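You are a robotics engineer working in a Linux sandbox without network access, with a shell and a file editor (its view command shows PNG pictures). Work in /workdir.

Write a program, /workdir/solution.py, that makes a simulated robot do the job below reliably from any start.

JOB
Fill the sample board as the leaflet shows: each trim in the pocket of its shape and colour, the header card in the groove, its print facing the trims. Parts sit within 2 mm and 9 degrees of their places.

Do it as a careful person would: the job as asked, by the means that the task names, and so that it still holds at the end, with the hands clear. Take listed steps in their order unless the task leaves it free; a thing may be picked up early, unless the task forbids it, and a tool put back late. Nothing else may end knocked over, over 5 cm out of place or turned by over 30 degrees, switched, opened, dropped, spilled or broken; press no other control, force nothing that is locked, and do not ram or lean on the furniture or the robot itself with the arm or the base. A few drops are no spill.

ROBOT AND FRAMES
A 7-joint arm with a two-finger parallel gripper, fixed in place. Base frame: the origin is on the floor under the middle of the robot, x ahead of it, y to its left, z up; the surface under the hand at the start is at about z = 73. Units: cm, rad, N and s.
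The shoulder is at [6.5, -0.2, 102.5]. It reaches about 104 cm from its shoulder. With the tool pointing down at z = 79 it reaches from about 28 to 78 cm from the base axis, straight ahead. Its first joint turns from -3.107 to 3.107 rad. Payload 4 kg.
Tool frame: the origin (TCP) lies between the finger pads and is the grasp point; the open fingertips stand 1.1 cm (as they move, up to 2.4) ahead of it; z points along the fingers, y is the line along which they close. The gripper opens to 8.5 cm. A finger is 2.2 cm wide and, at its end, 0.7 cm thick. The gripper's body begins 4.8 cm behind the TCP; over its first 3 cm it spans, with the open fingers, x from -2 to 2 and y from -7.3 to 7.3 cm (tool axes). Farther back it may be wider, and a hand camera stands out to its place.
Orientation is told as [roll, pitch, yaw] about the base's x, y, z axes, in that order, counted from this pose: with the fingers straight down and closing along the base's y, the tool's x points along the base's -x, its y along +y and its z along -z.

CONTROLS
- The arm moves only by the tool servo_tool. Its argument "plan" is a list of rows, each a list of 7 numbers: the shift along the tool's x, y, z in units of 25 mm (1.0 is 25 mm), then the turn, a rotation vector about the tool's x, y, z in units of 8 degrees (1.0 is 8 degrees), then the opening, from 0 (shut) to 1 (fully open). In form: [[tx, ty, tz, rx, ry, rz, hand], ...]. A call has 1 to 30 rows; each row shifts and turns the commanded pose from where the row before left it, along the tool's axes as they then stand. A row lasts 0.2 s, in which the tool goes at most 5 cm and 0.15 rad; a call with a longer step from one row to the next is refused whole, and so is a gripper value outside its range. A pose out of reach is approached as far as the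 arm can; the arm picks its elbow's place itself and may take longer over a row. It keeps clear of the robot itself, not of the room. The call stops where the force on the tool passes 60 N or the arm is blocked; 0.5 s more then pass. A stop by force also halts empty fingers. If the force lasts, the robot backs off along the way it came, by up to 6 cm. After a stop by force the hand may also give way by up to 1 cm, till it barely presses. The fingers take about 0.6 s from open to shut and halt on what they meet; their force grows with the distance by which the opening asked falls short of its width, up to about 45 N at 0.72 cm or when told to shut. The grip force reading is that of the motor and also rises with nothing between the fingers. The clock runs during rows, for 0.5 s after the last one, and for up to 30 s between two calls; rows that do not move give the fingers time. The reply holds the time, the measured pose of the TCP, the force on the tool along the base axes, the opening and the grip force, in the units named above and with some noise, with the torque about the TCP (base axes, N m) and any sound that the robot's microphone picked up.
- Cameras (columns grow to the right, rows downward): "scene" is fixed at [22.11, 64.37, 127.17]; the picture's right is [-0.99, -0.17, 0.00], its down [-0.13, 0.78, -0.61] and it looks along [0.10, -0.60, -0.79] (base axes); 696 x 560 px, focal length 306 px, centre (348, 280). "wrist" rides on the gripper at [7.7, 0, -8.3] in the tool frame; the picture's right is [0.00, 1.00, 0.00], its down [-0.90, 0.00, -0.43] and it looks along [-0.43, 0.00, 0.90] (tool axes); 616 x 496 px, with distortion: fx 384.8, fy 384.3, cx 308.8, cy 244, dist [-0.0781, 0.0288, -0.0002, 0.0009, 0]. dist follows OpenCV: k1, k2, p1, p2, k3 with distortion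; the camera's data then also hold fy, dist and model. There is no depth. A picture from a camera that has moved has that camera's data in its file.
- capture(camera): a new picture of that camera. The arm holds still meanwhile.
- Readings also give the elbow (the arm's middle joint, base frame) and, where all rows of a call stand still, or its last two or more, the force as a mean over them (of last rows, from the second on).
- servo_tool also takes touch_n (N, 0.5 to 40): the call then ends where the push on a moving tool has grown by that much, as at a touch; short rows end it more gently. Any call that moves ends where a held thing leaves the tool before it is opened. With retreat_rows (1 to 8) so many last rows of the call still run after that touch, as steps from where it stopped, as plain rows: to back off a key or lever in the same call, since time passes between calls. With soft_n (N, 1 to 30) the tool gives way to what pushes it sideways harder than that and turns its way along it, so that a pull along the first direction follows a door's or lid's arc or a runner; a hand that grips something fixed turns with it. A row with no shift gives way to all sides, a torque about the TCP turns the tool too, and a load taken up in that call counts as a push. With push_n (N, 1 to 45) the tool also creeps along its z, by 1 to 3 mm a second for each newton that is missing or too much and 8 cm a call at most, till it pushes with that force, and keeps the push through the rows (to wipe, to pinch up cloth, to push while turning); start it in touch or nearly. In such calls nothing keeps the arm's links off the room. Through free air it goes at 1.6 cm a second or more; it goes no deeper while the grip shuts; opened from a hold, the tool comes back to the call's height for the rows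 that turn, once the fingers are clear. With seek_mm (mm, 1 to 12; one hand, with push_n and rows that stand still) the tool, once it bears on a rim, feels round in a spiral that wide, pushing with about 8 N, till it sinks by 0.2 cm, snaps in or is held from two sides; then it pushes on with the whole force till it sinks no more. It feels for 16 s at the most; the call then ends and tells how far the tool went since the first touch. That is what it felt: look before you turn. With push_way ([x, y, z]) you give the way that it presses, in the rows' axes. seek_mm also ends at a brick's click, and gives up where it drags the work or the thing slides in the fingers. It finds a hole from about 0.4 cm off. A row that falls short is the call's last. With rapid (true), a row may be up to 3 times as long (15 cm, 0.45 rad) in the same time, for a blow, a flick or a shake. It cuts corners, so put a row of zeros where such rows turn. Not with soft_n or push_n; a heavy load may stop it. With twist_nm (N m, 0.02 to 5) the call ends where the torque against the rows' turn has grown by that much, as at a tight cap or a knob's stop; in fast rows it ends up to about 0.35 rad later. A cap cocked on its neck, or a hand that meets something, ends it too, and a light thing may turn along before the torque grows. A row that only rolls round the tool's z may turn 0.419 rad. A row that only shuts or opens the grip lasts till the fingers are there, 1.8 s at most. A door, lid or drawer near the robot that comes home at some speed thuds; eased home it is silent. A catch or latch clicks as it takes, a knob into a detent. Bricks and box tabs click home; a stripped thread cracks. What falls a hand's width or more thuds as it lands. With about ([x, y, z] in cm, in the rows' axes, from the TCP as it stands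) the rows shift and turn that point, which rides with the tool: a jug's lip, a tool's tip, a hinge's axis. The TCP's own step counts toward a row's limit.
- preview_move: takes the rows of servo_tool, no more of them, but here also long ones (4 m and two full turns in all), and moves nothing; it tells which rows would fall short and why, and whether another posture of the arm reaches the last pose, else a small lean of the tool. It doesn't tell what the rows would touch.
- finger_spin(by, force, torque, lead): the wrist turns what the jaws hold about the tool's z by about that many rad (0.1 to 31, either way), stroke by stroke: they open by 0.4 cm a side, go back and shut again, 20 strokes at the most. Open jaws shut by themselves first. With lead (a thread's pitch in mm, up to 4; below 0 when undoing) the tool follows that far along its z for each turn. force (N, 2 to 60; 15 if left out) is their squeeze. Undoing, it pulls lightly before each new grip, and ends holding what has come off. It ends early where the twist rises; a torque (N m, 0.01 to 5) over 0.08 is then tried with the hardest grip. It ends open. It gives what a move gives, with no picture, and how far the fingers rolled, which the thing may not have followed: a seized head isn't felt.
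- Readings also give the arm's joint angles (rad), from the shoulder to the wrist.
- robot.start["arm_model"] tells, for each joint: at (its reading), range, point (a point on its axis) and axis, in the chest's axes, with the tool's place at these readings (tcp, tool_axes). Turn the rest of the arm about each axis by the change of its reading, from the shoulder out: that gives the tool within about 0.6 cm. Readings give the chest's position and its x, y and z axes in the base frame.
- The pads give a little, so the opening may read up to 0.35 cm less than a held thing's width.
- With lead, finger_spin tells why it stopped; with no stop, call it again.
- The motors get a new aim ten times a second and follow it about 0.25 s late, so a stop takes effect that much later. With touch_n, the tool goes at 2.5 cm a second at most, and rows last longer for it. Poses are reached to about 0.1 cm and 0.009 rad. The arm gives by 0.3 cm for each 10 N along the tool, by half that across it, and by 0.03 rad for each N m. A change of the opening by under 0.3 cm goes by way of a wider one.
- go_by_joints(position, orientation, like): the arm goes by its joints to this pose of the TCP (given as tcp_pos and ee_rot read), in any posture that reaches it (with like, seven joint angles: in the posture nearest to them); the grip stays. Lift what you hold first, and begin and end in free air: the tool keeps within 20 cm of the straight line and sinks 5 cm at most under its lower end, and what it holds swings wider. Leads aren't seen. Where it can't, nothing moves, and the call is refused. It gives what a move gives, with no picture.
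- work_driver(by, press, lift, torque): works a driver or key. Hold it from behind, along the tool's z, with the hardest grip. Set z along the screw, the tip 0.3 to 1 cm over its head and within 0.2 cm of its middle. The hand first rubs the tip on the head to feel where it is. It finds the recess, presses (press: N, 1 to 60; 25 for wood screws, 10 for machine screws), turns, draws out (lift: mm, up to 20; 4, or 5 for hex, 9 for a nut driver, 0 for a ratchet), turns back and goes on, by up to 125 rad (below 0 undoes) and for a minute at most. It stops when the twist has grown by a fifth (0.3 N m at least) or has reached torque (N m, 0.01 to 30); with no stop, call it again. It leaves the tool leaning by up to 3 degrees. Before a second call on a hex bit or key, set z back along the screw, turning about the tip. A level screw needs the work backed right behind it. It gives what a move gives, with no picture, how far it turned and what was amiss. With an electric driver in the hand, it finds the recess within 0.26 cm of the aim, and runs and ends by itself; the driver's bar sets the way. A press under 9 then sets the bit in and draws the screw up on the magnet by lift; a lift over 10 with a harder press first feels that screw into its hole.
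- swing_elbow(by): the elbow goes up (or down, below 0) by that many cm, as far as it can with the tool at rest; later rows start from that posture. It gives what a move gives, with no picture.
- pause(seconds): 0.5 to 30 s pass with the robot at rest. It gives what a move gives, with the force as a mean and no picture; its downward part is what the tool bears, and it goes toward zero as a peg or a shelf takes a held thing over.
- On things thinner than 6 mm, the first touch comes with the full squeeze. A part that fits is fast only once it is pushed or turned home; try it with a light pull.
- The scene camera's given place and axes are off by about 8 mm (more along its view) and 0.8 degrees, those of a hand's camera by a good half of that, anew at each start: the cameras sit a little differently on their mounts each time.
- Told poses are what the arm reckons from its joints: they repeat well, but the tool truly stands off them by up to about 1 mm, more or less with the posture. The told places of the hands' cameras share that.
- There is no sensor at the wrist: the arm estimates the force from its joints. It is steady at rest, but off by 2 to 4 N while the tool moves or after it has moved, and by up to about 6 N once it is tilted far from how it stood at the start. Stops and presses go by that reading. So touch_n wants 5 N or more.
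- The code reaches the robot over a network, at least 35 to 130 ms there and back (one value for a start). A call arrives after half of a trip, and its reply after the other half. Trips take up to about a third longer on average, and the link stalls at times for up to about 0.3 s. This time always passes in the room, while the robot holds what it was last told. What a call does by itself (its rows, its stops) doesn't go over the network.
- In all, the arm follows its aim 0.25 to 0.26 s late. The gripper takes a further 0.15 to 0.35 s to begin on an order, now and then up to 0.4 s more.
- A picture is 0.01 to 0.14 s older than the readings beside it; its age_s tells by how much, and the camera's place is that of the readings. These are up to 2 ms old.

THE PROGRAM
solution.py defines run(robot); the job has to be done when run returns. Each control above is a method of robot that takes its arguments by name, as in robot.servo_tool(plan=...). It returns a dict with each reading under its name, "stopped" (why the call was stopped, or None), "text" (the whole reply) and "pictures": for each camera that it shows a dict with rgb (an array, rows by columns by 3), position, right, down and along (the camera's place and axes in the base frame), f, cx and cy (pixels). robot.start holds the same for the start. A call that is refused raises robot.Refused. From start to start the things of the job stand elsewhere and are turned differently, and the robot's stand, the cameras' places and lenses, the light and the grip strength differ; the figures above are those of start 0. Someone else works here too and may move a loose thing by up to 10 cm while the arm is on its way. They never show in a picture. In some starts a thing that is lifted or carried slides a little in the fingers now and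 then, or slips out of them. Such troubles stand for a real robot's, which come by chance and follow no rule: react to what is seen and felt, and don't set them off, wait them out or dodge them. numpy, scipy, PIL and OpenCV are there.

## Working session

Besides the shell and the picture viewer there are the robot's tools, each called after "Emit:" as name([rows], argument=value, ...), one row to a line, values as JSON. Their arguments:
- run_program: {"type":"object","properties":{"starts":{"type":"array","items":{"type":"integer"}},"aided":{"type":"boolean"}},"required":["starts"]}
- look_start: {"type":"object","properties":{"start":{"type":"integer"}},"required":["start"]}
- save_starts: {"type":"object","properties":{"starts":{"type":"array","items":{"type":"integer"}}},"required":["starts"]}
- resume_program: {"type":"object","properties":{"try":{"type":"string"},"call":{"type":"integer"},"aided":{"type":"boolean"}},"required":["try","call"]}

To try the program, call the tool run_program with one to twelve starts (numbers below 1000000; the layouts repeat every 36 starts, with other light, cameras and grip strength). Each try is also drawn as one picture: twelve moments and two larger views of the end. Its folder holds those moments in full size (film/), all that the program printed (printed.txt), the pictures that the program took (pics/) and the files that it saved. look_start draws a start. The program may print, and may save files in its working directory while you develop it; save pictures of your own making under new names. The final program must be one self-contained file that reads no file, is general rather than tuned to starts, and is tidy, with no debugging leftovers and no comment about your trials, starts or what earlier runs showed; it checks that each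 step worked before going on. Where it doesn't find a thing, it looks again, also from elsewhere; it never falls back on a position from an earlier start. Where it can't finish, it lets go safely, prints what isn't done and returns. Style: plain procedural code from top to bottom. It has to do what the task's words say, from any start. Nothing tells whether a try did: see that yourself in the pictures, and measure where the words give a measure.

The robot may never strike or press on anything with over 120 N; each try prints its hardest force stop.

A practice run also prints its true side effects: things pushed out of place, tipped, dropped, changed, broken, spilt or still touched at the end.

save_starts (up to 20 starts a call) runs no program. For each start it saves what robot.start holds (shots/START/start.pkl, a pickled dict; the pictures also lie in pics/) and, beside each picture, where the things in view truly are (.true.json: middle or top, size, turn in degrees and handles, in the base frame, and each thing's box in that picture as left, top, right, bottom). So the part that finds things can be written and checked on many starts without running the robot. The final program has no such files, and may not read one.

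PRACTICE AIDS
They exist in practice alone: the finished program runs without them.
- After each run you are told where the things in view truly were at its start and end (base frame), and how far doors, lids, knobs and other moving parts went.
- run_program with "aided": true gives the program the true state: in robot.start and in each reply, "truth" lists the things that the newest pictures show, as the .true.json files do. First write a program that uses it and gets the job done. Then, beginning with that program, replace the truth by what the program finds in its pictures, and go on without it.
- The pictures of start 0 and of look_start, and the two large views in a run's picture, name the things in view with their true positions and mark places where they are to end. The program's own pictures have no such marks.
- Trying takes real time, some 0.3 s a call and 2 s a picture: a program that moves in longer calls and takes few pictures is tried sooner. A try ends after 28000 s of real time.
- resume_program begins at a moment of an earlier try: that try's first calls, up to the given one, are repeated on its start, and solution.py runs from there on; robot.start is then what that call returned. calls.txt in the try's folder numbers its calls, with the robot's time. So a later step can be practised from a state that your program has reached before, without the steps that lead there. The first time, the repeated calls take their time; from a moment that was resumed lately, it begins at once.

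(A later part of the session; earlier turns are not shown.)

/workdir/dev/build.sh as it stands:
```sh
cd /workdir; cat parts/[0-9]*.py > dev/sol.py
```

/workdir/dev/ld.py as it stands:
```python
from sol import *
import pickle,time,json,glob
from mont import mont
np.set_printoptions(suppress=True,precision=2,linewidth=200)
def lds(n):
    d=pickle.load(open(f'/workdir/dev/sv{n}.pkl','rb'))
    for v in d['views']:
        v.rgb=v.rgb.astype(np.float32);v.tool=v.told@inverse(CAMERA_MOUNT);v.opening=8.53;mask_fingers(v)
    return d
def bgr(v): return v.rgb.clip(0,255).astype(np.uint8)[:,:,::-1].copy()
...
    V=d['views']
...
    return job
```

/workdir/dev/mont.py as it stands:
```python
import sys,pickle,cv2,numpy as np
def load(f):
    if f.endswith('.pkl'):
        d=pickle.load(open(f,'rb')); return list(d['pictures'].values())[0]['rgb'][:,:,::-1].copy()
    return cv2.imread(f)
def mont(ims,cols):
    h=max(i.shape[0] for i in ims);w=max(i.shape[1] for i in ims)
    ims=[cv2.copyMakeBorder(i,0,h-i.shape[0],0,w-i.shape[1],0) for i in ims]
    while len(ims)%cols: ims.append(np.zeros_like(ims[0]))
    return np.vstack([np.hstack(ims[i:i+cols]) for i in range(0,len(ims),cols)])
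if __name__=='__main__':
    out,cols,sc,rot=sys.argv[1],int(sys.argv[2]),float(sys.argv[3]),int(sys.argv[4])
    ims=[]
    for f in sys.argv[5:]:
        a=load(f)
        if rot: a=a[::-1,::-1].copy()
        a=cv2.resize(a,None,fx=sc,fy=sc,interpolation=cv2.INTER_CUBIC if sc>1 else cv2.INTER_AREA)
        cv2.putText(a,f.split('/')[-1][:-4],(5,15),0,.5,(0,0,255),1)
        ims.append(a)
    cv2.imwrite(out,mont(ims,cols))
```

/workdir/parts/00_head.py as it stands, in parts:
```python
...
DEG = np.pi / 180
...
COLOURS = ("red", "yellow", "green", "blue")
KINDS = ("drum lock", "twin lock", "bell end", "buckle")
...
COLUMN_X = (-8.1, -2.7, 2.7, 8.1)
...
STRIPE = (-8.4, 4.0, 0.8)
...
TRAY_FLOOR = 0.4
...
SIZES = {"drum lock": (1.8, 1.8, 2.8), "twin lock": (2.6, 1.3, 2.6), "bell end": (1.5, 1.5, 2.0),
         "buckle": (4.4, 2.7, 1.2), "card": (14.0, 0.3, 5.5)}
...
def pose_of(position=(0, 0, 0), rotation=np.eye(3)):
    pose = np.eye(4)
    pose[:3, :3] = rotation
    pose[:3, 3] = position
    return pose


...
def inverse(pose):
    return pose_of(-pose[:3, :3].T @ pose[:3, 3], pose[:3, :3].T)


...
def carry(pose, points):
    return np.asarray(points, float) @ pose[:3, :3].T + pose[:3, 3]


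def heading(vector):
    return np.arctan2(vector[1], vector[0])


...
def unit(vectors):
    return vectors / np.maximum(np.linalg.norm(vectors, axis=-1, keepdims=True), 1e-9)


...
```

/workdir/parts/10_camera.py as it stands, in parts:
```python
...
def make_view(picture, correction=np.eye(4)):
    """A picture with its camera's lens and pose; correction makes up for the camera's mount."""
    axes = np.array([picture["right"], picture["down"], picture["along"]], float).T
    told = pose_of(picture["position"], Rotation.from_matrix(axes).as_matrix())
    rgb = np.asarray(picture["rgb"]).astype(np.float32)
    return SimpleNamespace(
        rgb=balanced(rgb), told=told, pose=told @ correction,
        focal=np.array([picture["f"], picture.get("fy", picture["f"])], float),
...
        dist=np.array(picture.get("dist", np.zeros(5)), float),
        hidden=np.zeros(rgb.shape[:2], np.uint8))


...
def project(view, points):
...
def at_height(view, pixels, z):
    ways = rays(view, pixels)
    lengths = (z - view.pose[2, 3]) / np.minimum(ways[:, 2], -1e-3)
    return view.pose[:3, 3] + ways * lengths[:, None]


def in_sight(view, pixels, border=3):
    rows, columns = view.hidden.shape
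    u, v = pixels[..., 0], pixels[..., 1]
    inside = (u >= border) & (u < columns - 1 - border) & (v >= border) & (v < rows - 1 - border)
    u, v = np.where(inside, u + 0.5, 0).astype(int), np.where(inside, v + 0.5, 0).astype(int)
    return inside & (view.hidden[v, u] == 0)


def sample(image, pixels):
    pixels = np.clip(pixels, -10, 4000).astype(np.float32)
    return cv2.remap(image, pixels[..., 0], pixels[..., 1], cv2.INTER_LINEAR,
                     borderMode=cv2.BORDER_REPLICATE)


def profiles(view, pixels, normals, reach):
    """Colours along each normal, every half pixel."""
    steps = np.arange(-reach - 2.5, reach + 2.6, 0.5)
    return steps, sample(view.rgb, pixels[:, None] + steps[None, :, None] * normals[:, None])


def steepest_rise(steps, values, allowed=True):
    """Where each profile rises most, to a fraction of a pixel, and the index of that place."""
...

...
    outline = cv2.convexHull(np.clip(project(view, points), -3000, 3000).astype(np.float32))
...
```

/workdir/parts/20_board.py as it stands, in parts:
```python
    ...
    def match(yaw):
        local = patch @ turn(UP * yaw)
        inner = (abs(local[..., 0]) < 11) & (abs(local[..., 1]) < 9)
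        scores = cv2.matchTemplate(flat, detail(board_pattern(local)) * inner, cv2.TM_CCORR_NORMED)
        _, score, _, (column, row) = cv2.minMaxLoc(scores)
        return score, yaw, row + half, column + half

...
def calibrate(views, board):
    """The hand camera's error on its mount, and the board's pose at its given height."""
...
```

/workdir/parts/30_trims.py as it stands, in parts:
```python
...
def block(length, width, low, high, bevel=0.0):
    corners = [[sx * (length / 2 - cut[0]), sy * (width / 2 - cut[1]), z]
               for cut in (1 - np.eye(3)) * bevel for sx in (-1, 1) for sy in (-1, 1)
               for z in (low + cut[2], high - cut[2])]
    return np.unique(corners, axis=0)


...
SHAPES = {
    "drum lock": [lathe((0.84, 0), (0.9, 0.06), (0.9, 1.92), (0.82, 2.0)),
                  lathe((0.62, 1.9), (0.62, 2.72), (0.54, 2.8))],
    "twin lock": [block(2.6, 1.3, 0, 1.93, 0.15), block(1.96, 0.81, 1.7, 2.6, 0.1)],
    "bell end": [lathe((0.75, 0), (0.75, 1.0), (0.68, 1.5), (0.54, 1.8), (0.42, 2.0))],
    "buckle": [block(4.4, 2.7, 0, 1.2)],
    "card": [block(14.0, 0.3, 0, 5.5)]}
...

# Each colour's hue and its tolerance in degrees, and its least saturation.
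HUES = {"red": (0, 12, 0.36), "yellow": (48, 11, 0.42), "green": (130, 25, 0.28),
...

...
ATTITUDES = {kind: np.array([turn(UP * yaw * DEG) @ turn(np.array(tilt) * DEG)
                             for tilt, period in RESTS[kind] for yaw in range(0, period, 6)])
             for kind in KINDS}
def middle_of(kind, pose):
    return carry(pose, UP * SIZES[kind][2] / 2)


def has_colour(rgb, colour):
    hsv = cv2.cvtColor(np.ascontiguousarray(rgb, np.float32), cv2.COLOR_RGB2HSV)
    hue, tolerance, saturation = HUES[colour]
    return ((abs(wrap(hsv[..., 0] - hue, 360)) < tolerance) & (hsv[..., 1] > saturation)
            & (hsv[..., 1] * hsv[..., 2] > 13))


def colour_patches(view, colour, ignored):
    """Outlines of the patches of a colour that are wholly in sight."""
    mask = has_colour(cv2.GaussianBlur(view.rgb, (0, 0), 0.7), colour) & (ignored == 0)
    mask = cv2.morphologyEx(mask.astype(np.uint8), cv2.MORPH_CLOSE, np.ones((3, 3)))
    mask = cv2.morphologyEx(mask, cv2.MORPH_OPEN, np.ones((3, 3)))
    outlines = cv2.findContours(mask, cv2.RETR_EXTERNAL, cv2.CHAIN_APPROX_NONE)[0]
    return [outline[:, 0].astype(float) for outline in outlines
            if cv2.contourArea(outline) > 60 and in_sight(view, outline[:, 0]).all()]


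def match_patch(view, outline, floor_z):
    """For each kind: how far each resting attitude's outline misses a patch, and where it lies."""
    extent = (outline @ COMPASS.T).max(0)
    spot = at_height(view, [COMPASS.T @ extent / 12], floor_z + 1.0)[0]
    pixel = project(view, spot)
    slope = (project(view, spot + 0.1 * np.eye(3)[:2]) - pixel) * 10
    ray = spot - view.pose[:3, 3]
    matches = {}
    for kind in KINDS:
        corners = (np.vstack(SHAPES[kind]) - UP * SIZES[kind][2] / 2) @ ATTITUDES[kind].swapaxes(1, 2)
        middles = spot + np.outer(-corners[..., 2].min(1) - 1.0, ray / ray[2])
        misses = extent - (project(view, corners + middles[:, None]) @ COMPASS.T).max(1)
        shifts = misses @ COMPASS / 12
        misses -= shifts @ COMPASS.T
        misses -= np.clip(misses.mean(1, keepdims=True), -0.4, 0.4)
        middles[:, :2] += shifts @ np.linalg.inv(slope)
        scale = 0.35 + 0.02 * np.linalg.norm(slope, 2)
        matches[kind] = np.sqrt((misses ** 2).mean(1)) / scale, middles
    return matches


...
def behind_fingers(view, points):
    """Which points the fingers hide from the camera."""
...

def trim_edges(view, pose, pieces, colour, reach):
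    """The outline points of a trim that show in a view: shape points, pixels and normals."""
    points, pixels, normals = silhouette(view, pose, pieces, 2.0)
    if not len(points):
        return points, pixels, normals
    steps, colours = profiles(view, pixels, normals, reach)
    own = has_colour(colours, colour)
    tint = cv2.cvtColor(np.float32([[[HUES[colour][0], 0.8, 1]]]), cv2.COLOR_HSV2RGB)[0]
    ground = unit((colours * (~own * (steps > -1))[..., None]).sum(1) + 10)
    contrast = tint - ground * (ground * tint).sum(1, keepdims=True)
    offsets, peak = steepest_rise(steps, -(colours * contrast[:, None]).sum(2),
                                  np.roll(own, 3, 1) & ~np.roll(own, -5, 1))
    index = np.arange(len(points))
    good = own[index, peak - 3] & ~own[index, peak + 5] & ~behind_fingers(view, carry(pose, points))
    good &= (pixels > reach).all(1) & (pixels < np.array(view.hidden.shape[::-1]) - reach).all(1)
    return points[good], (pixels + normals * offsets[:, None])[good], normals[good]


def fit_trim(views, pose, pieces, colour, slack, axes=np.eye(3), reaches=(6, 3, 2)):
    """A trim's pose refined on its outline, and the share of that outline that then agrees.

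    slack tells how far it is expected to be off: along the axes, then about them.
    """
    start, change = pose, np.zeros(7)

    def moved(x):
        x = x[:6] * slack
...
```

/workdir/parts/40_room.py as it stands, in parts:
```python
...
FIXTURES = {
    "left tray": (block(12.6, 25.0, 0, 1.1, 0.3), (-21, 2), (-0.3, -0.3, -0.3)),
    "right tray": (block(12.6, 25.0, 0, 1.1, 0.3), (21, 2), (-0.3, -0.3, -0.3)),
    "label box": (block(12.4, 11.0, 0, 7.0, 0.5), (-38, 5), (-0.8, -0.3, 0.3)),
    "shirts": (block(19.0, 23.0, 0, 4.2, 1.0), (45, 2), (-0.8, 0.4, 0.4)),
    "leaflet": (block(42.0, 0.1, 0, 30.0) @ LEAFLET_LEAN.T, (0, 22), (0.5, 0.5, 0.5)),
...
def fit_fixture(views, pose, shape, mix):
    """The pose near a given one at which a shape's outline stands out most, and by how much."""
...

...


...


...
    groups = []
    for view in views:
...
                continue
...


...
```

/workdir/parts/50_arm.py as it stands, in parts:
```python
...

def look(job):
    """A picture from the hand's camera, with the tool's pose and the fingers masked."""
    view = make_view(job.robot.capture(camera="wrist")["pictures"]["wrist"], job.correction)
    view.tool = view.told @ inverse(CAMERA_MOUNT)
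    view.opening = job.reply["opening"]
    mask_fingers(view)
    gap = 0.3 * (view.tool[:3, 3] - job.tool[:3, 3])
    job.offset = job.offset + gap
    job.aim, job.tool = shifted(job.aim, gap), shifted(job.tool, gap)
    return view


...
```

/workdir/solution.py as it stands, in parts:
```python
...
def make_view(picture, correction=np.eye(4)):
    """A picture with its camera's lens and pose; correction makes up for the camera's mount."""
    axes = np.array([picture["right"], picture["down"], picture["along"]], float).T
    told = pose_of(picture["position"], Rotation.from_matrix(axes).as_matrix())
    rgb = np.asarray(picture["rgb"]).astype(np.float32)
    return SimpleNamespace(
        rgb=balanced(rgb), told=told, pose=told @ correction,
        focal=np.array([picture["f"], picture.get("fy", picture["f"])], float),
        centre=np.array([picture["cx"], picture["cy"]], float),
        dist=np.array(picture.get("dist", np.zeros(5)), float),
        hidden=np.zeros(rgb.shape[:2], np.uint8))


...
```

```bash
cd /workdir && grep -n "def \|centre=" parts/10_camera.py parts/20_board.py parts/40_room.py && python - <<'E'
p='parts/10_camera.py';s=open(p).read()
s=s.replace('centre=np.array([picture["cx"], picture["cy"]], float),','centre=np.array([picture["cx"], picture["cy"]], float) - 0.5,')
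s+='''def cover(image, view, points):
    outline = cv2.convexHull(np.clip(project(view, points), -3000, 3000).astype(np.float32))
    cv2.fillConvexPoly(image, np.round(outline * 16).astype(np.int32), 1, shift=4)


'''
open(p,'w').write(s)
p='parts/50_arm.py';s=open(p).read()
a=s.index('def cover');b=s.index('def look')
s=s[:a]+s[b:]
open(p,'w').write(s)
p='parts/30_trims.py';s=open(p).read()
s=s.replace('''        "blue": (228, 12, 0.36)}''','''        "blue": (228, 12, 0.36), "header": (215, 12, 0.3)}''')
s=s.replace('''    "card": [block(14.0, 0.3, 0, 5.5)]}
''','''    "card": [block(14.0, 0.3, 0, 5.5)]}
CARD_PRINT = block(14.0, 0.0, 1.0, 5.5) - [0, 0.15, 0]
''')
open(p,'w').write(s)
p='parts/40_room.py';s=open(p).read()
s+='''def floor_under(job, point):
    if (abs(carry(inverse(job.board), point)[:2]) < (11.5, 9.5)).all():
        return job.board[2, 3]
    on_tray = any((abs(carry(inverse(pose), point)[:2]) < (6.3, 12.5)).all()
                  for name, pose in job.fixtures.items() if "tray" in name)
    return job.table_z + TRAY_FLOOR * on_tray


def known_patches(job, view, colour):
    """Where a view shows a colour that is accounted for: stripes, the card and known trims."""
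    known = np.zeros_like(view.hidden)
    stripe = block(*STRIPE[1:], 0, 0) + [COLUMN_X[job.columns.index(colour)], STRIPE[0], 0]
    cover(known, view, carry(job.board, stripe))
    for part in job.parts:
        if part.pose is not None and abs(HUES[part.colour][0] - HUES[colour][0]) < 20:
            cover(known, view, carry(part.pose, np.vstack(SHAPES[part.kind])))
    return cv2.dilate(known, np.ones((5, 5)))


def sightings(job, views, colour):
    """The unexplained patches of a colour, grouped by the spot where they lie."""
    groups = []
    for view in views:
        for outline in colour_patches(view, colour, known_patches(job, view, colour)):
            spot = at_height(view, [outline.mean(0)], job.table_z + 1.4)[0]
            floor_z = floor_under(job, spot)
            spot = at_height(view, [outline.mean(0)], floor_z + 1.0)[0]
            x, y, _ = carry(inverse(job.fixtures["leaflet"]), spot)
            if abs(x) < 21 and y > 0:
                continue
            group = next((group for group in groups if np.linalg.norm(group.spot - spot) < 1.3), None)
            if group is None:
                group = SimpleNamespace(spot=spot, views=[], matches=[])
                groups.append(group)
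            group.views.append(view)
            group.matches.append(match_patch(view, outline, floor_z))
    return groups


def best_rest(group, kind):
    """How badly a kind of trim explains a group of patches, its pose, and the views that agree."""
    misses, middles = (np.array(column) for column in zip(*(match[kind] for match in group.matches)))
    costs = np.minimum(misses - 1.5, 0).sum(0)
    best = costs.argmin()
    agree = misses[:, best] <= max(1.5, misses[:, best].min())
    rest = ATTITUDES[kind][best]
    pose = pose_of(middles[agree, best].mean(0) - rest[:, 2] * SIZES[kind][2] / 2, rest)
    return costs[best], pose, [view for view, good in zip(group.views, agree) if good]


'''
open(p,'w').write(s)
E
cd dev; sh build.sh; cat >> ld.py <<'E'
def mkjob(d):
    V=d['views']
    for v in V: v.centre=v.centre-.5
    c,B,e=calibrate(V,d['board'])
    job=SimpleNamespace(board=B,table_z=B[2,3]-1.8,columns=list(COLOURS),fixtures={},arm=d['arm'],correction=c)
    job.parts=[SimpleNamespace(kind=k,colour=c,pose=None) for k in KINDS for c in COLOURS]+[SimpleNamespace(kind='card',colour='header',pose=None)]
    for name,(shape,xy,mix) in FIXTURES.items(): job.fixtures[name]=fit_fixture(V[5:],B@pose_of((*xy,-1.8)),shape,mix)[0]
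    return job
E
cat > t_d.py <<'E'
from ld import *
for n in (7,9,13,14,17,22):
    d=lds(n);job=mkjob(d);V=d['views']
    P,q=fit_fixture(V[:5],job.board@pose_of((0,15,-1)),CARD_PRINT,(-.7,0,.7));P2,q2=fit_trim(V[:5],P,[CARD_PRINT],'header',[.5,.5,.05,0,0,.05],P[:3,:3])
    t=d['truth'].get('header card',{});print(n,'card',P[:3,3],round(q,2),P2[:3,3],round(heading(P2[:,0])/DEG,1),round(q2,2),t.get('centre'),t.get('yaw'))
    job.parts[-1].pose=P2;t0=time.time()
    for col in COLOURS:
        for g in sightings(job,V,col):
            R=[best_rest(g,k) for k in KINDS];c=np.array([r[0] for r in R]);i=c.argmin()
            T=[(k,t) for k,t in d['truth'].items() if k.startswith(col) and np.linalg.norm(g.spot[:2]-t['centre'][:2])<1.3]
            if c[i]==0 and not T: continue
            P,q=fit_trim(R[i][2],R[i][1],SHAPES[KINDS[i]],col,[.5,.5,.2,.05,.05,.1]);m=middle_of(KINDS[i],P)
            ok=T and T[0][0].endswith(KINDS[i])
            if n==14 or (T and not ok) or q<.7 or np.sort(c)[1]>c[i]*.75==0 or P[2,2]<.9 or np.sort(c)[1]<c[i]*.6: print('   ',col,KINDS[i],len(g.views),len(R[i][2]),c,round(q,2),round(P[2,2],2),T and (T[0][0],m-T[0][1]['centre']))
    print('  t',round(time.time()-t0,1))
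E
python t_d.py
```

```text
parts/10_camera.py:3:def make_view(picture, correction=np.eye(4)):
parts/10_camera.py:11:        centre=np.array([picture["cx"], picture["cy"]], float),
parts/10_camera.py:16:def balanced(rgb):
parts/10_camera.py:26:def project(view, points):
parts/10_camera.py:36:def rays(view, pixels):
parts/10_camera.py:42:def at_height(view, pixels, z):
parts/10_camera.py:48:def in_sight(view, pixels, border=3):
parts/10_camera.py:56:def sample(image, pixels):
parts/10_camera.py:62:def profiles(view, pixels, normals, reach):
parts/10_camera.py:68:def steepest_rise(steps, values, allowed=True):
parts/20_board.py:3:def board_pattern(points):
parts/20_board.py:16:def detail(image):
parts/20_board.py:20:def spot_board(view, face_z, middle=(50.0, 0.0), span=(45.0, 75.0), yaws=range(0, 360, 4)):
parts/20_board.py:32:    def match(yaw):
parts/20_board.py:44:def rectangle_rim(x, y, length, width, spacing, outward=1):
parts/20_board.py:56:def board_rims():
parts/20_board.py:72:def white_edges(view, pose, rims, reach):
parts/20_board.py:89:def edge_misses(view, pose, edges):
parts/20_board.py:94:def fit_rims(view, pose, rims=BOARD_RIMS, reaches=(8, 4, 2)):
parts/20_board.py:98:    def moved(x):
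parts/20_board.py:115:def calibrate(views, board):
parts/20_board.py:120:    def unpack(x):
parts/20_board.py:123:    def misses(x):
parts/40_room.py:15:def fit_fixture(views, pose, shape, mix):
7 card [58.67 38.65 73.7 ] 0.76 [58.74 38.74 73.63] -55.9 0.32 [58.9, 38.7, 76.5] -56.0
    red drum lock 1 1 [0. 0. 0. 0.] 0.29 1.0 ('red twin lock', array([ 0.06,  0.06, -0.06]))
    green drum lock 4 1 [0. 0. 0. 0.] 0.34 1.0 ('green twin lock', array([0.27, 0.05, 0.1 ]))
    green drum lock 2 1 [0. 0. 0. 0.] 0.19 1.0 ('green buckle', array([0.12, 0.6 , 0.79]))
    green drum lock 2 1 [0. 0. 0. 0.] 0.95 0.99 ('green bell end', array([-0.05,  0.04,  0.21]))
    blue bell end 5 1 [ 0.    0.   -0.62  0.  ] 0.88 0.03 ('blue bell end', array([ 0.19,  0.24, -0.27]))
  t 1.6
9 card [56.3 36.7 73.7] 0.67 [56.33 36.76 73.63] -41.4 0.7 [56.2, 36.7, 76.5] -41.0
    yellow bell end 5 3 [-0.24  0.   -1.2   0.  ] 0.87 -1.0 ('yellow bell end', array([ 0.15,  0.09, -0.59]))
    green drum lock 2 1 [0. 0. 0. 0.] 0.15 1.0 ('green buckle', array([ 0.26, -0.18,  0.75]))
    green bell end 5 1 [ 0.    0.   -0.56  0.  ] 0.87 0.07 ('green bell end', array([ 0.03,  0.36, -0.21]))
    green twin lock 2 1 [ 0.  -0.7  0.   0. ] 0.91 0.02 ('green drum lock', array([0.06, 0.18, 0.43]))
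    blue drum lock 1 1 [-0.29  0.   -0.21  0.  ] 0.66 1.0 ('blue drum lock', array([ 0.  ,  0.09, -0.16]))
    blue drum lock 2 1 [0. 0. 0. 0.] 0.0 1.0 ('blue buckle', array([-0.14, -0.11,  0.7 ]))
  t 1.5
13 card [57.49 50.09 73.7 ] 0.72 [57.55 50.13 73.62] -47.0 0.74 None None
    red drum lock 2 2 [-1.66  0.    0.    0.  ] 0.97 -1.0 ('red drum lock', array([-0.03, -0.02, -0.88]))
    red drum lock 2 1 [0. 0. 0. 0.] 0.12 1.0 ('red buckle', array([-0.74,  0.03,  0.72]))
    yellow drum lock 1 1 [0. 0. 0. 0.] 0.0 1.0 ('yellow buckle', array([-0.05, -0.05,  0.7 ]))
    green drum lock 2 1 [0. 0. 0. 0.] 0.29 1.0 ('green buckle', array([1.35, 0.09, 0.77]))
    green drum lock 3 1 [0. 0. 0. 0.] 0.83 0.98 ('green bell end', array([-0.1 , -0.1 ,  0.15]))
    green drum lock 2 1 [0. 0. 0. 0.] 0.47 1.0 ('green twin lock', array([ 0.11, -0.09, -0.03]))
    blue drum lock 3 1 [0. 0. 0. 0.] 0.49 1.0 ('blue bell end', array([0.01, 0.09, 0.24]))
  t 1.3
14 card [ 61.5  -19.66  73.7 ] 0.66 [ 61.6  -19.64  73.58] -98.6 0.54 [61.6, -19.8, 76.5] -99.0
    red buckle 2 1 [ 0.    0.    0.   -0.41] 1.0 1.0 ('red buckle', array([ 0.01,  0.08, -0.  ]))
    red twin lock 2 1 [ 0.  -0.1  0.   0. ] 1.0 1.0 ('red twin lock', array([-0.06,  0.18, -0.14]))
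    red drum lock 3 3 [-3.01  0.    0.    0.  ] 1.0 1.0 ('red drum lock', array([0.03, 0.13, 0.05]))
    red bell end 2 2 [ 0.  0. -1.  0.] 1.0 1.0 ('red bell end', array([0.11, 0.1 , 0.03]))
    yellow buckle 6 3 [ 0.   0.   0.  -0.8] 0.97 1.0 ('yellow buckle', array([ 0.04,  0.1 , -0.07]))
    yellow bell end 4 2 [ 0.    0.   -0.33  0.  ] 0.91 1.0 ('yellow bell end', array([ 0.05,  0.07, -0.01]))
    yellow drum lock 6 6 [-4.43  0.   -0.1   0.  ] 0.97 1.0 ('yellow drum lock', array([ 0.07,  0.13, -0.1 ]))
    yellow twin lock 2 2 [ 0.   -0.41  0.    0.  ] 0.96 0.04 ('yellow twin lock', array([-0.08,  0.2 ,  0.03]))
    green twin lock 5 1 [ 0.   -0.14  0.    0.  ] 0.96 1.0 ('green twin lock', array([ 0.11,  0.12, -0.14]))
    green drum lock 3 1 [0. 0. 0. 0.] 0.0 1.0 ('green buckle', array([0.11, 0.3 , 0.7 ]))
    green drum lock 2 1 [0. 0. 0. 0.] 0.97 0.99 ('green bell end', array([-0.01,  0.15,  0.2 ]))
    green drum lock 2 2 [-1.99  0.    0.    0.  ] 0.95 -1.0 ('green drum lock', array([ 0.03,  0.12, -0.7 ]))
    blue bell end 6 6 [ 0.    0.   -4.43  0.  ] 0.96 1.0 ('blue bell end', array([0.02, 0.13, 0.03]))
    blue drum lock 1 1 [0. 0. 0. 0.] 0.52 0.99 ('blue buckle', array([-1.19, -0.5 ,  0.67]))
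    blue twin lock 3 3 [-0.09 -2.2   0.    0.  ] 0.99 1.0 ('blue twin lock', array([ 0.09,  0.13, -0.11]))
    blue drum lock 2 2 [-1.17  0.    0.    0.  ] 0.93 1.0 ('blue drum lock', array([ 0.14,  0.21, -0.  ]))
    blue drum lock 1 1 [0. 0. 0. 0.] 0.23 1.0 ('blue buckle', array([-0.61, -0.  ,  0.69]))
  t 1.2
17 card [63.24 37.9  73.7 ] 0.76 [63.35 37.87 73.55] -100.1 0.48 None None
    red bell end 3 3 [ 0.    0.   -2.04  0.  ] 0.96 -1.0 ('red bell end', array([ 0.1 ,  0.03, -0.68]))
    yellow drum lock 4 1 [0. 0. 0. 0.] 0.18 1.0 ('yellow buckle', array([ 0.42, -0.6 ,  0.83]))
    green drum lock 5 1 [0. 0. 0. 0.] 1.03 1.0 ('green bell end', array([ 0.15, -0.08,  0.22]))
    green drum lock 2 1 [0. 0. 0. 0.] 0.15 0.99 ('green buckle', array([ 0.24, -0.25,  0.8 ]))
    blue drum lock 2 1 [0. 0. 0. 0.] 0.05 0.99 ('blue buckle', array([ 0.2 , -0.32,  0.79]))
  t 1.2
22 card [58.19 42.89 73.7 ] 0.67 [58.26 42.92 73.58] -39.1 0.58 [58.3, 42.9, 76.5] -39.0
    yellow drum lock 2 1 [-0.54  0.   -0.41  0.  ] 0.97 1.0 ('yellow drum lock', array([-0.03,  0.06, -0.1 ]))
    yellow twin lock 3 2 [-0.47 -1.38  0.    0.  ] 0.74 -1.0 ('yellow twin lock', array([-0.05,  0.05, -0.68]))
    green bell end 4 1 [ 0.    0.   -0.11  0.  ] 0.77 0.04 ('green bell end', array([-0.56,  0.02, -0.29]))
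    green drum lock 1 1 [0. 0. 0. 0.] 0.28 1.0 ('green buckle', array([ 0.67, -0.  ,  0.69]))
    blue drum lock 2 1 [0. 0. 0. 0.] 0.22 1.0 ('blue twin lock', array([-0.03, -0.02,  0.01]))
    blue bell end 2 2 [ 0.    0.   -0.54  0.  ] 0.94 -0.02 ('blue bell end', array([-0.12,  0.06, -0.14]))
  t 1.4
```

```bash
cd /workdir && python - <<'E'
p='parts/30_trims.py';s=open(p).read()
a=s.index('def colour_patches');b=s.index('def match_patch')
s=s[:a]+'''def colour_edges(view, pixels, normals, colour, reach):
    """Where a colour ends along each normal, and whether it clearly does."""
    steps, colours = profiles(view, pixels, normals, reach)
    own = has_colour(colours, colour)
    tint = cv2.cvtColor(np.float32([[[HUES[colour][0], 0.8, 1]]]), cv2.COLOR_HSV2RGB)[0]
    ground = unit((colours * (~own * (steps > -1))[..., None]).sum(1) + 10)
    contrast = tint - ground * (ground * tint).sum(1, keepdims=True)
    offsets, peak = steepest_rise(steps, -(colours * contrast[:, None]).sum(2),
                                  np.roll(own, 3, 1) & ~np.roll(own, -5, 1))
    index = np.arange(len(pixels))
    good = own[index, peak - 3] & ~own[index, peak + 5]
    good &= (pixels > reach).all(1) & (pixels < np.array(view.hidden.shape[::-1]) - reach).all(1)
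    return pixels + normals * offsets[:, None], good


def colour_patches(view, colour, ignored):
    """Outlines of the patches of a colour that are wholly in sight."""
    mask = has_colour(cv2.GaussianBlur(view.rgb, (0, 0), 0.7), colour) & (ignored == 0)
    mask = cv2.morphologyEx(mask.astype(np.uint8), cv2.MORPH_CLOSE, np.ones((3, 3)))
    mask = cv2.morphologyEx(mask, cv2.MORPH_OPEN, np.ones((3, 3)))
    patches = []
    for outline in cv2.findContours(mask, cv2.RETR_EXTERNAL, cv2.CHAIN_APPROX_NONE)[0]:
        pixels = outline[:, 0].astype(float)
        if cv2.contourArea(outline) > 60 and in_sight(view, pixels).all():
            normals = unit(np.roll(pixels, 3, 0) - np.roll(pixels, -3, 0))[:, ::-1] * [1, -1]
            pixels, good = colour_edges(view, pixels, normals, colour, 3)
            if good.mean() > 0.6:
                patches.append(pixels[good])
    return patches


'''+s[b:]
a=s.index('    steps, colours = profiles(view, pixels, normals, reach)',s.index('def trim_edges'));b=s.index('def fit_trim')
s=s[:a]+'''    pixels, good = colour_edges(view, pixels, normals, colour, reach)
    good &= ~behind_fingers(view, carry(pose, points))
    return points[good], pixels[good], normals[good]


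'''+s[b:]
open(p,'w').write(s)
E
cd dev; sh build.sh; cat > t_p.py <<'E'
from ld import *
ims=[]
for n in (7,13,17):
  d=lds(n)
  for i in (7,11):
    v=d['views'][i]
    for col in COLOURS:
        m=has_colour(cv2.GaussianBlur(v.rgb,(0,0),.7),col).astype(np.uint8)
        for o in colour_patches(v,col,v.hidden*0)[:2]:
            c=o.mean(0).round();k=4;h=28
            M=np.array([[k,0,k*(h-c[0])],[0,k,k*(h-c[1])]],float);im=cv2.warpAffine((bgr(v)*1.3).clip(0,255).astype(np.uint8),M,(2*h*k,2*h*k),flags=cv2.INTER_CUBIC)
            for cc in cv2.findContours(m,0,1)[0]:
                for p in cc[:,0]: cv2.circle(im,tuple((M@[*p,1]).round().astype(int)),0,(255,255,255),-1)
            for p in o: cv2.circle(im,tuple((M@[*p,1]).round().astype(int)),1,(255,0,255),-1)
            ims.append(im)
cv2.imwrite('/workdir/v/a.png',mont(ims[:28],7))
E
python t_p.py
```

```text
(no output)
```

View /workdir/v/a.png

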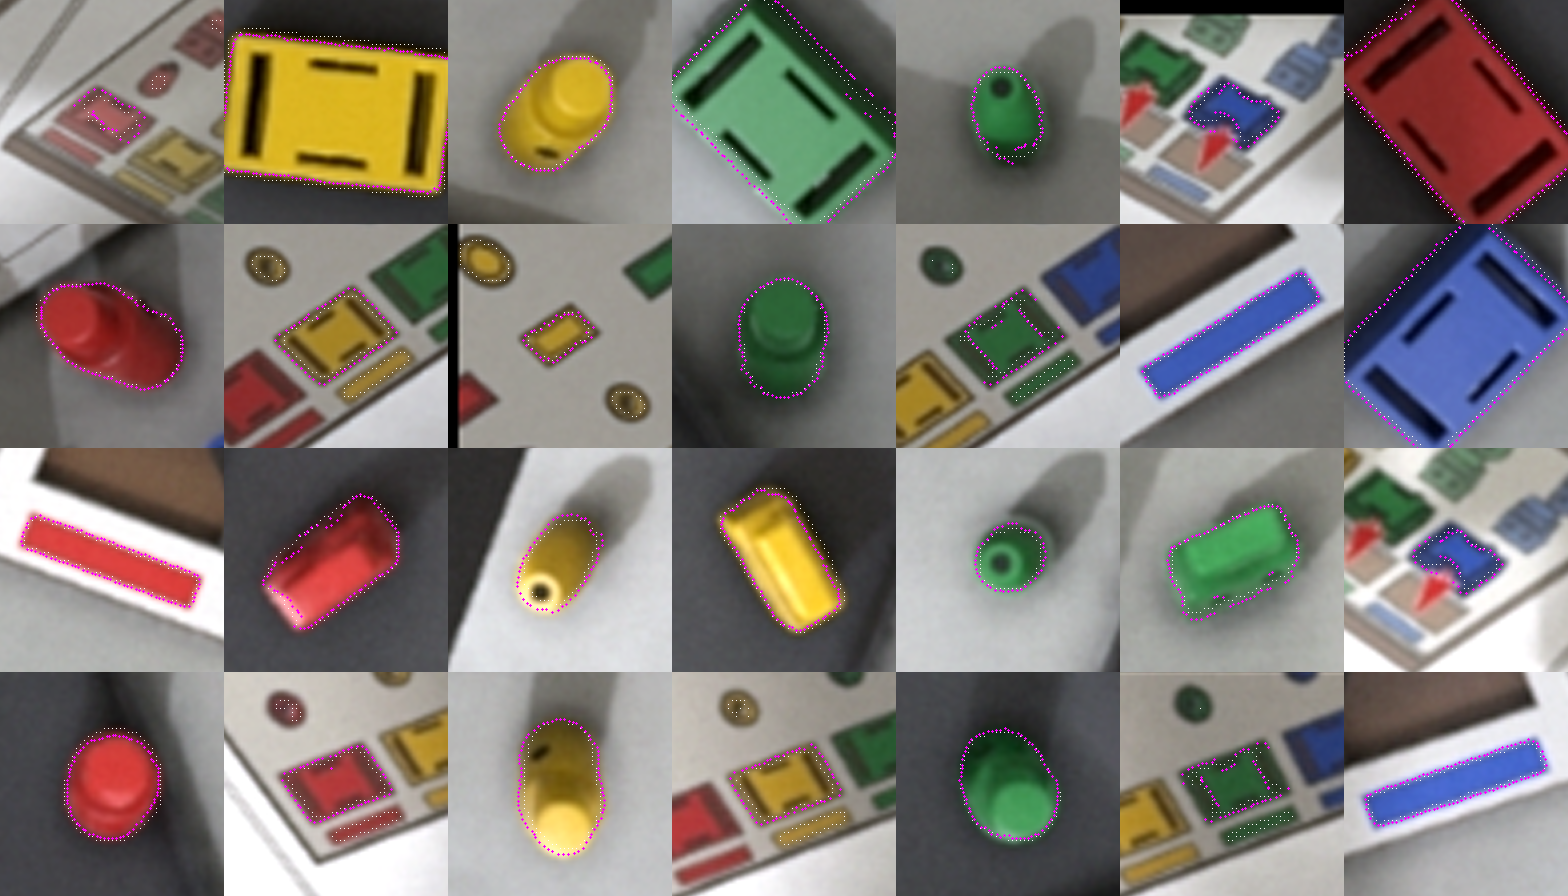

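```bash
cd /workdir && sed -i 's/for tilt, period in RESTS\[kind\] for yaw in range(0, period, 6)/for tilt, period in RESTS[kind] for yaw in range(0, period, 4)/; s/misses -= np.clip(misses.mean(1, keepdims=True), -0.4, 0.4)/misses -= np.clip(misses.mean(1, keepdims=True), -0.6, 0.6)/' parts/30_trims.py && cd dev && sh build.sh && cat > t_d.py <<'E'
from ld import *
from collections import defaultdict
S=defaultdict(list);W=defaultdict(list)
for n in (7,9,13,14,17,22):
    d=lds(n);job=mkjob(d);V=d['views']
    P,q=fit_fixture(V[:5],job.board@pose_of((0,15,-1)),CARD_PRINT,(-.7,0,.7))
    job.parts[-1].pose=P;t0=time.time();found=set()
    for col in COLOURS:
        for g in sightings(job,V,col):
            T=[(k,t) for k,t in d['truth'].items() if k.startswith(col) and np.linalg.norm(g.spot[:2]-t['centre'][:2])<1.3]
            if not T: print(n,'false',col,carry(inverse(job.board),g.spot),len(g.views),[round(min(m[k][0].min() for m in g.matches),1) for k in KINDS]);continue
            kind=T[0][0].split(' ',1)[1];found.add(T[0][0])
            out=[]
            for k in KINDS:
                M=np.array([m[k][0] for m in g.matches]);zz=ATTITUDES[k][:,2,2].round()
                for z in set(zz):
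                    c=np.minimum(M[:,zz==z],3)**2;b=c.sum(0).argmin()
                    right=k==kind and z==round(np.cos(T[0][1]['tilt']*DEG))
                    out.append((round(float(c[:,b].mean()**.5),2),k,z,right))
                    if right: S[k]+=list(M[:,zz==z][:,b])
            out.sort()
            if not out[0][3] or out[1][0]<1.15*out[0][0]: print(n,T[0][0],len(g.views),[(o[0],o[1][:4],int(o[2])) for o in out[:3]])
    print(n,'missing',[k for k in d['truth'] if k.split()[0] in COLOURS and k not in found])
for k in KINDS: print(k,np.percentile(S[k],[10,50,75,90,97]))
E
python t_d.py
```

```text
7 false red [-21.67  25.73  -0.8 ] 1 [np.float64(10.1), np.float64(14.1), np.float64(3.5), np.float64(29.6)]
7 green twin lock 4 [(1.63, 'twin', 1), (1.84, 'twin', -1), (1.88, 'twin', 0)]
7 blue twin lock 1 [(0.97, 'twin', 1), (1.08, 'twin', 0), (1.31, 'twin', -1)]
7 missing []
9 false red [-21.35  25.62  -0.8 ] 1 [np.float64(9.0), np.float64(13.2), np.float64(2.9), np.float64(27.5)]
9 false green [-22.54  33.54  -0.8 ] 1 [np.float64(13.6), np.float64(16.9), np.float64(6.6), np.float64(33.4)]
9 blue drum lock 1 [(1.47, 'bell', -1), (1.49, 'drum', 1), (1.73, 'bell', 1)]
9 missing []
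13 false red [-21.32  25.63  -0.8 ] 1 [np.float64(9.9), np.float64(14.0), np.float64(3.6), np.float64(28.2)]
13 red drum lock 2 [(0.8, 'drum', 1), (0.83, 'drum', -1), (2.37, 'bell', 0)]
13 false green [ -9.61 -16.7   -0.8 ] 1 [np.float64(10.5), np.float64(14.4), np.float64(5.5), np.float64(31.0)]
13 false green [ -7.4  -14.49  -0.8 ] 1 [np.float64(6.3), np.float64(5.4), np.float64(13.3), np.float64(14.6)]
13 false green [-22.32  33.53  -0.8 ] 1 [np.float64(13.5), np.float64(16.9), np.float64(6.6), np.float64(33.3)]
13 false blue [-25.35  33.53  -0.8 ] 1 [np.float64(14.8), np.float64(18.1), np.float64(7.5), np.float64(34.1)]
13 missing []
14 green drum lock 2 [(0.73, 'drum', 1), (0.75, 'drum', -1), (2.08, 'bell', 0)]
14 blue buckle 1 [(2.13, 'drum', 0), (3.0, 'bell', -1), (3.0, 'bell', 0)]
14 missing []
17 missing []
22 false red [-21.34  25.67  -0.8 ] 1 [np.float64(9.1), np.float64(13.2), np.float64(2.8), np.float64(27.7)]
22 false green [-22.42  33.6   -0.8 ] 1 [np.float64(13.4), np.float64(16.6), np.float64(6.4), np.float64(33.3)]
22 missing []
drum lock [0.22 0.33 0.52 0.75 1.28]
twin lock [0.34 0.56 0.71 0.97 1.49]
bell end [0.33 0.59 0.81 1.07 1.59]
buckle [0.89 1.12 1.47 1.84 2.29]
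```

```bash
cd /workdir/dev; cat > t_p.py <<'E'
from ld import *
ims=[]
for n,name in ((14,'blue buckle'),(13,'green buckle'),(9,'blue drum lock'),(7,'green twin lock'),(13,'blue bell end'),(17,'green bell end')):
  d=lds(n);col=name.split()[0]
  for v in d['views']:
    c=project(v,np.array(d['truth'][name]['centre'])).round()
    if not in_sight(v,c): continue
    m=has_colour(cv2.GaussianBlur(v.rgb,(0,0),.7),col).astype(np.uint8);k=2.5;h=44
    M=np.array([[k,0,k*(h-c[0])],[0,k,k*(h-c[1])]],float);im=cv2.warpAffine((bgr(v)*1.).clip(0,255).astype(np.uint8),M,(220,220),flags=cv2.INTER_CUBIC)
    for cc in cv2.findContours(m,1,1)[0]:
        for p in cc[:,0]: cv2.circle(im,tuple((M@[*p,1]).round().astype(int)),0,(255,255,255),-1)
    cv2.putText(im,str(cv2.cvtColor(sample(v.rgb,c[None,None]),cv2.COLOR_RGB2HSV)[0,0]),(2,12),0,.45,(0,0,255))
    ims.append(im)
cv2.imwrite('/workdir/v/a.png',mont(ims[:28],7))
E
python t_p.py
```

```text
(no output)
```

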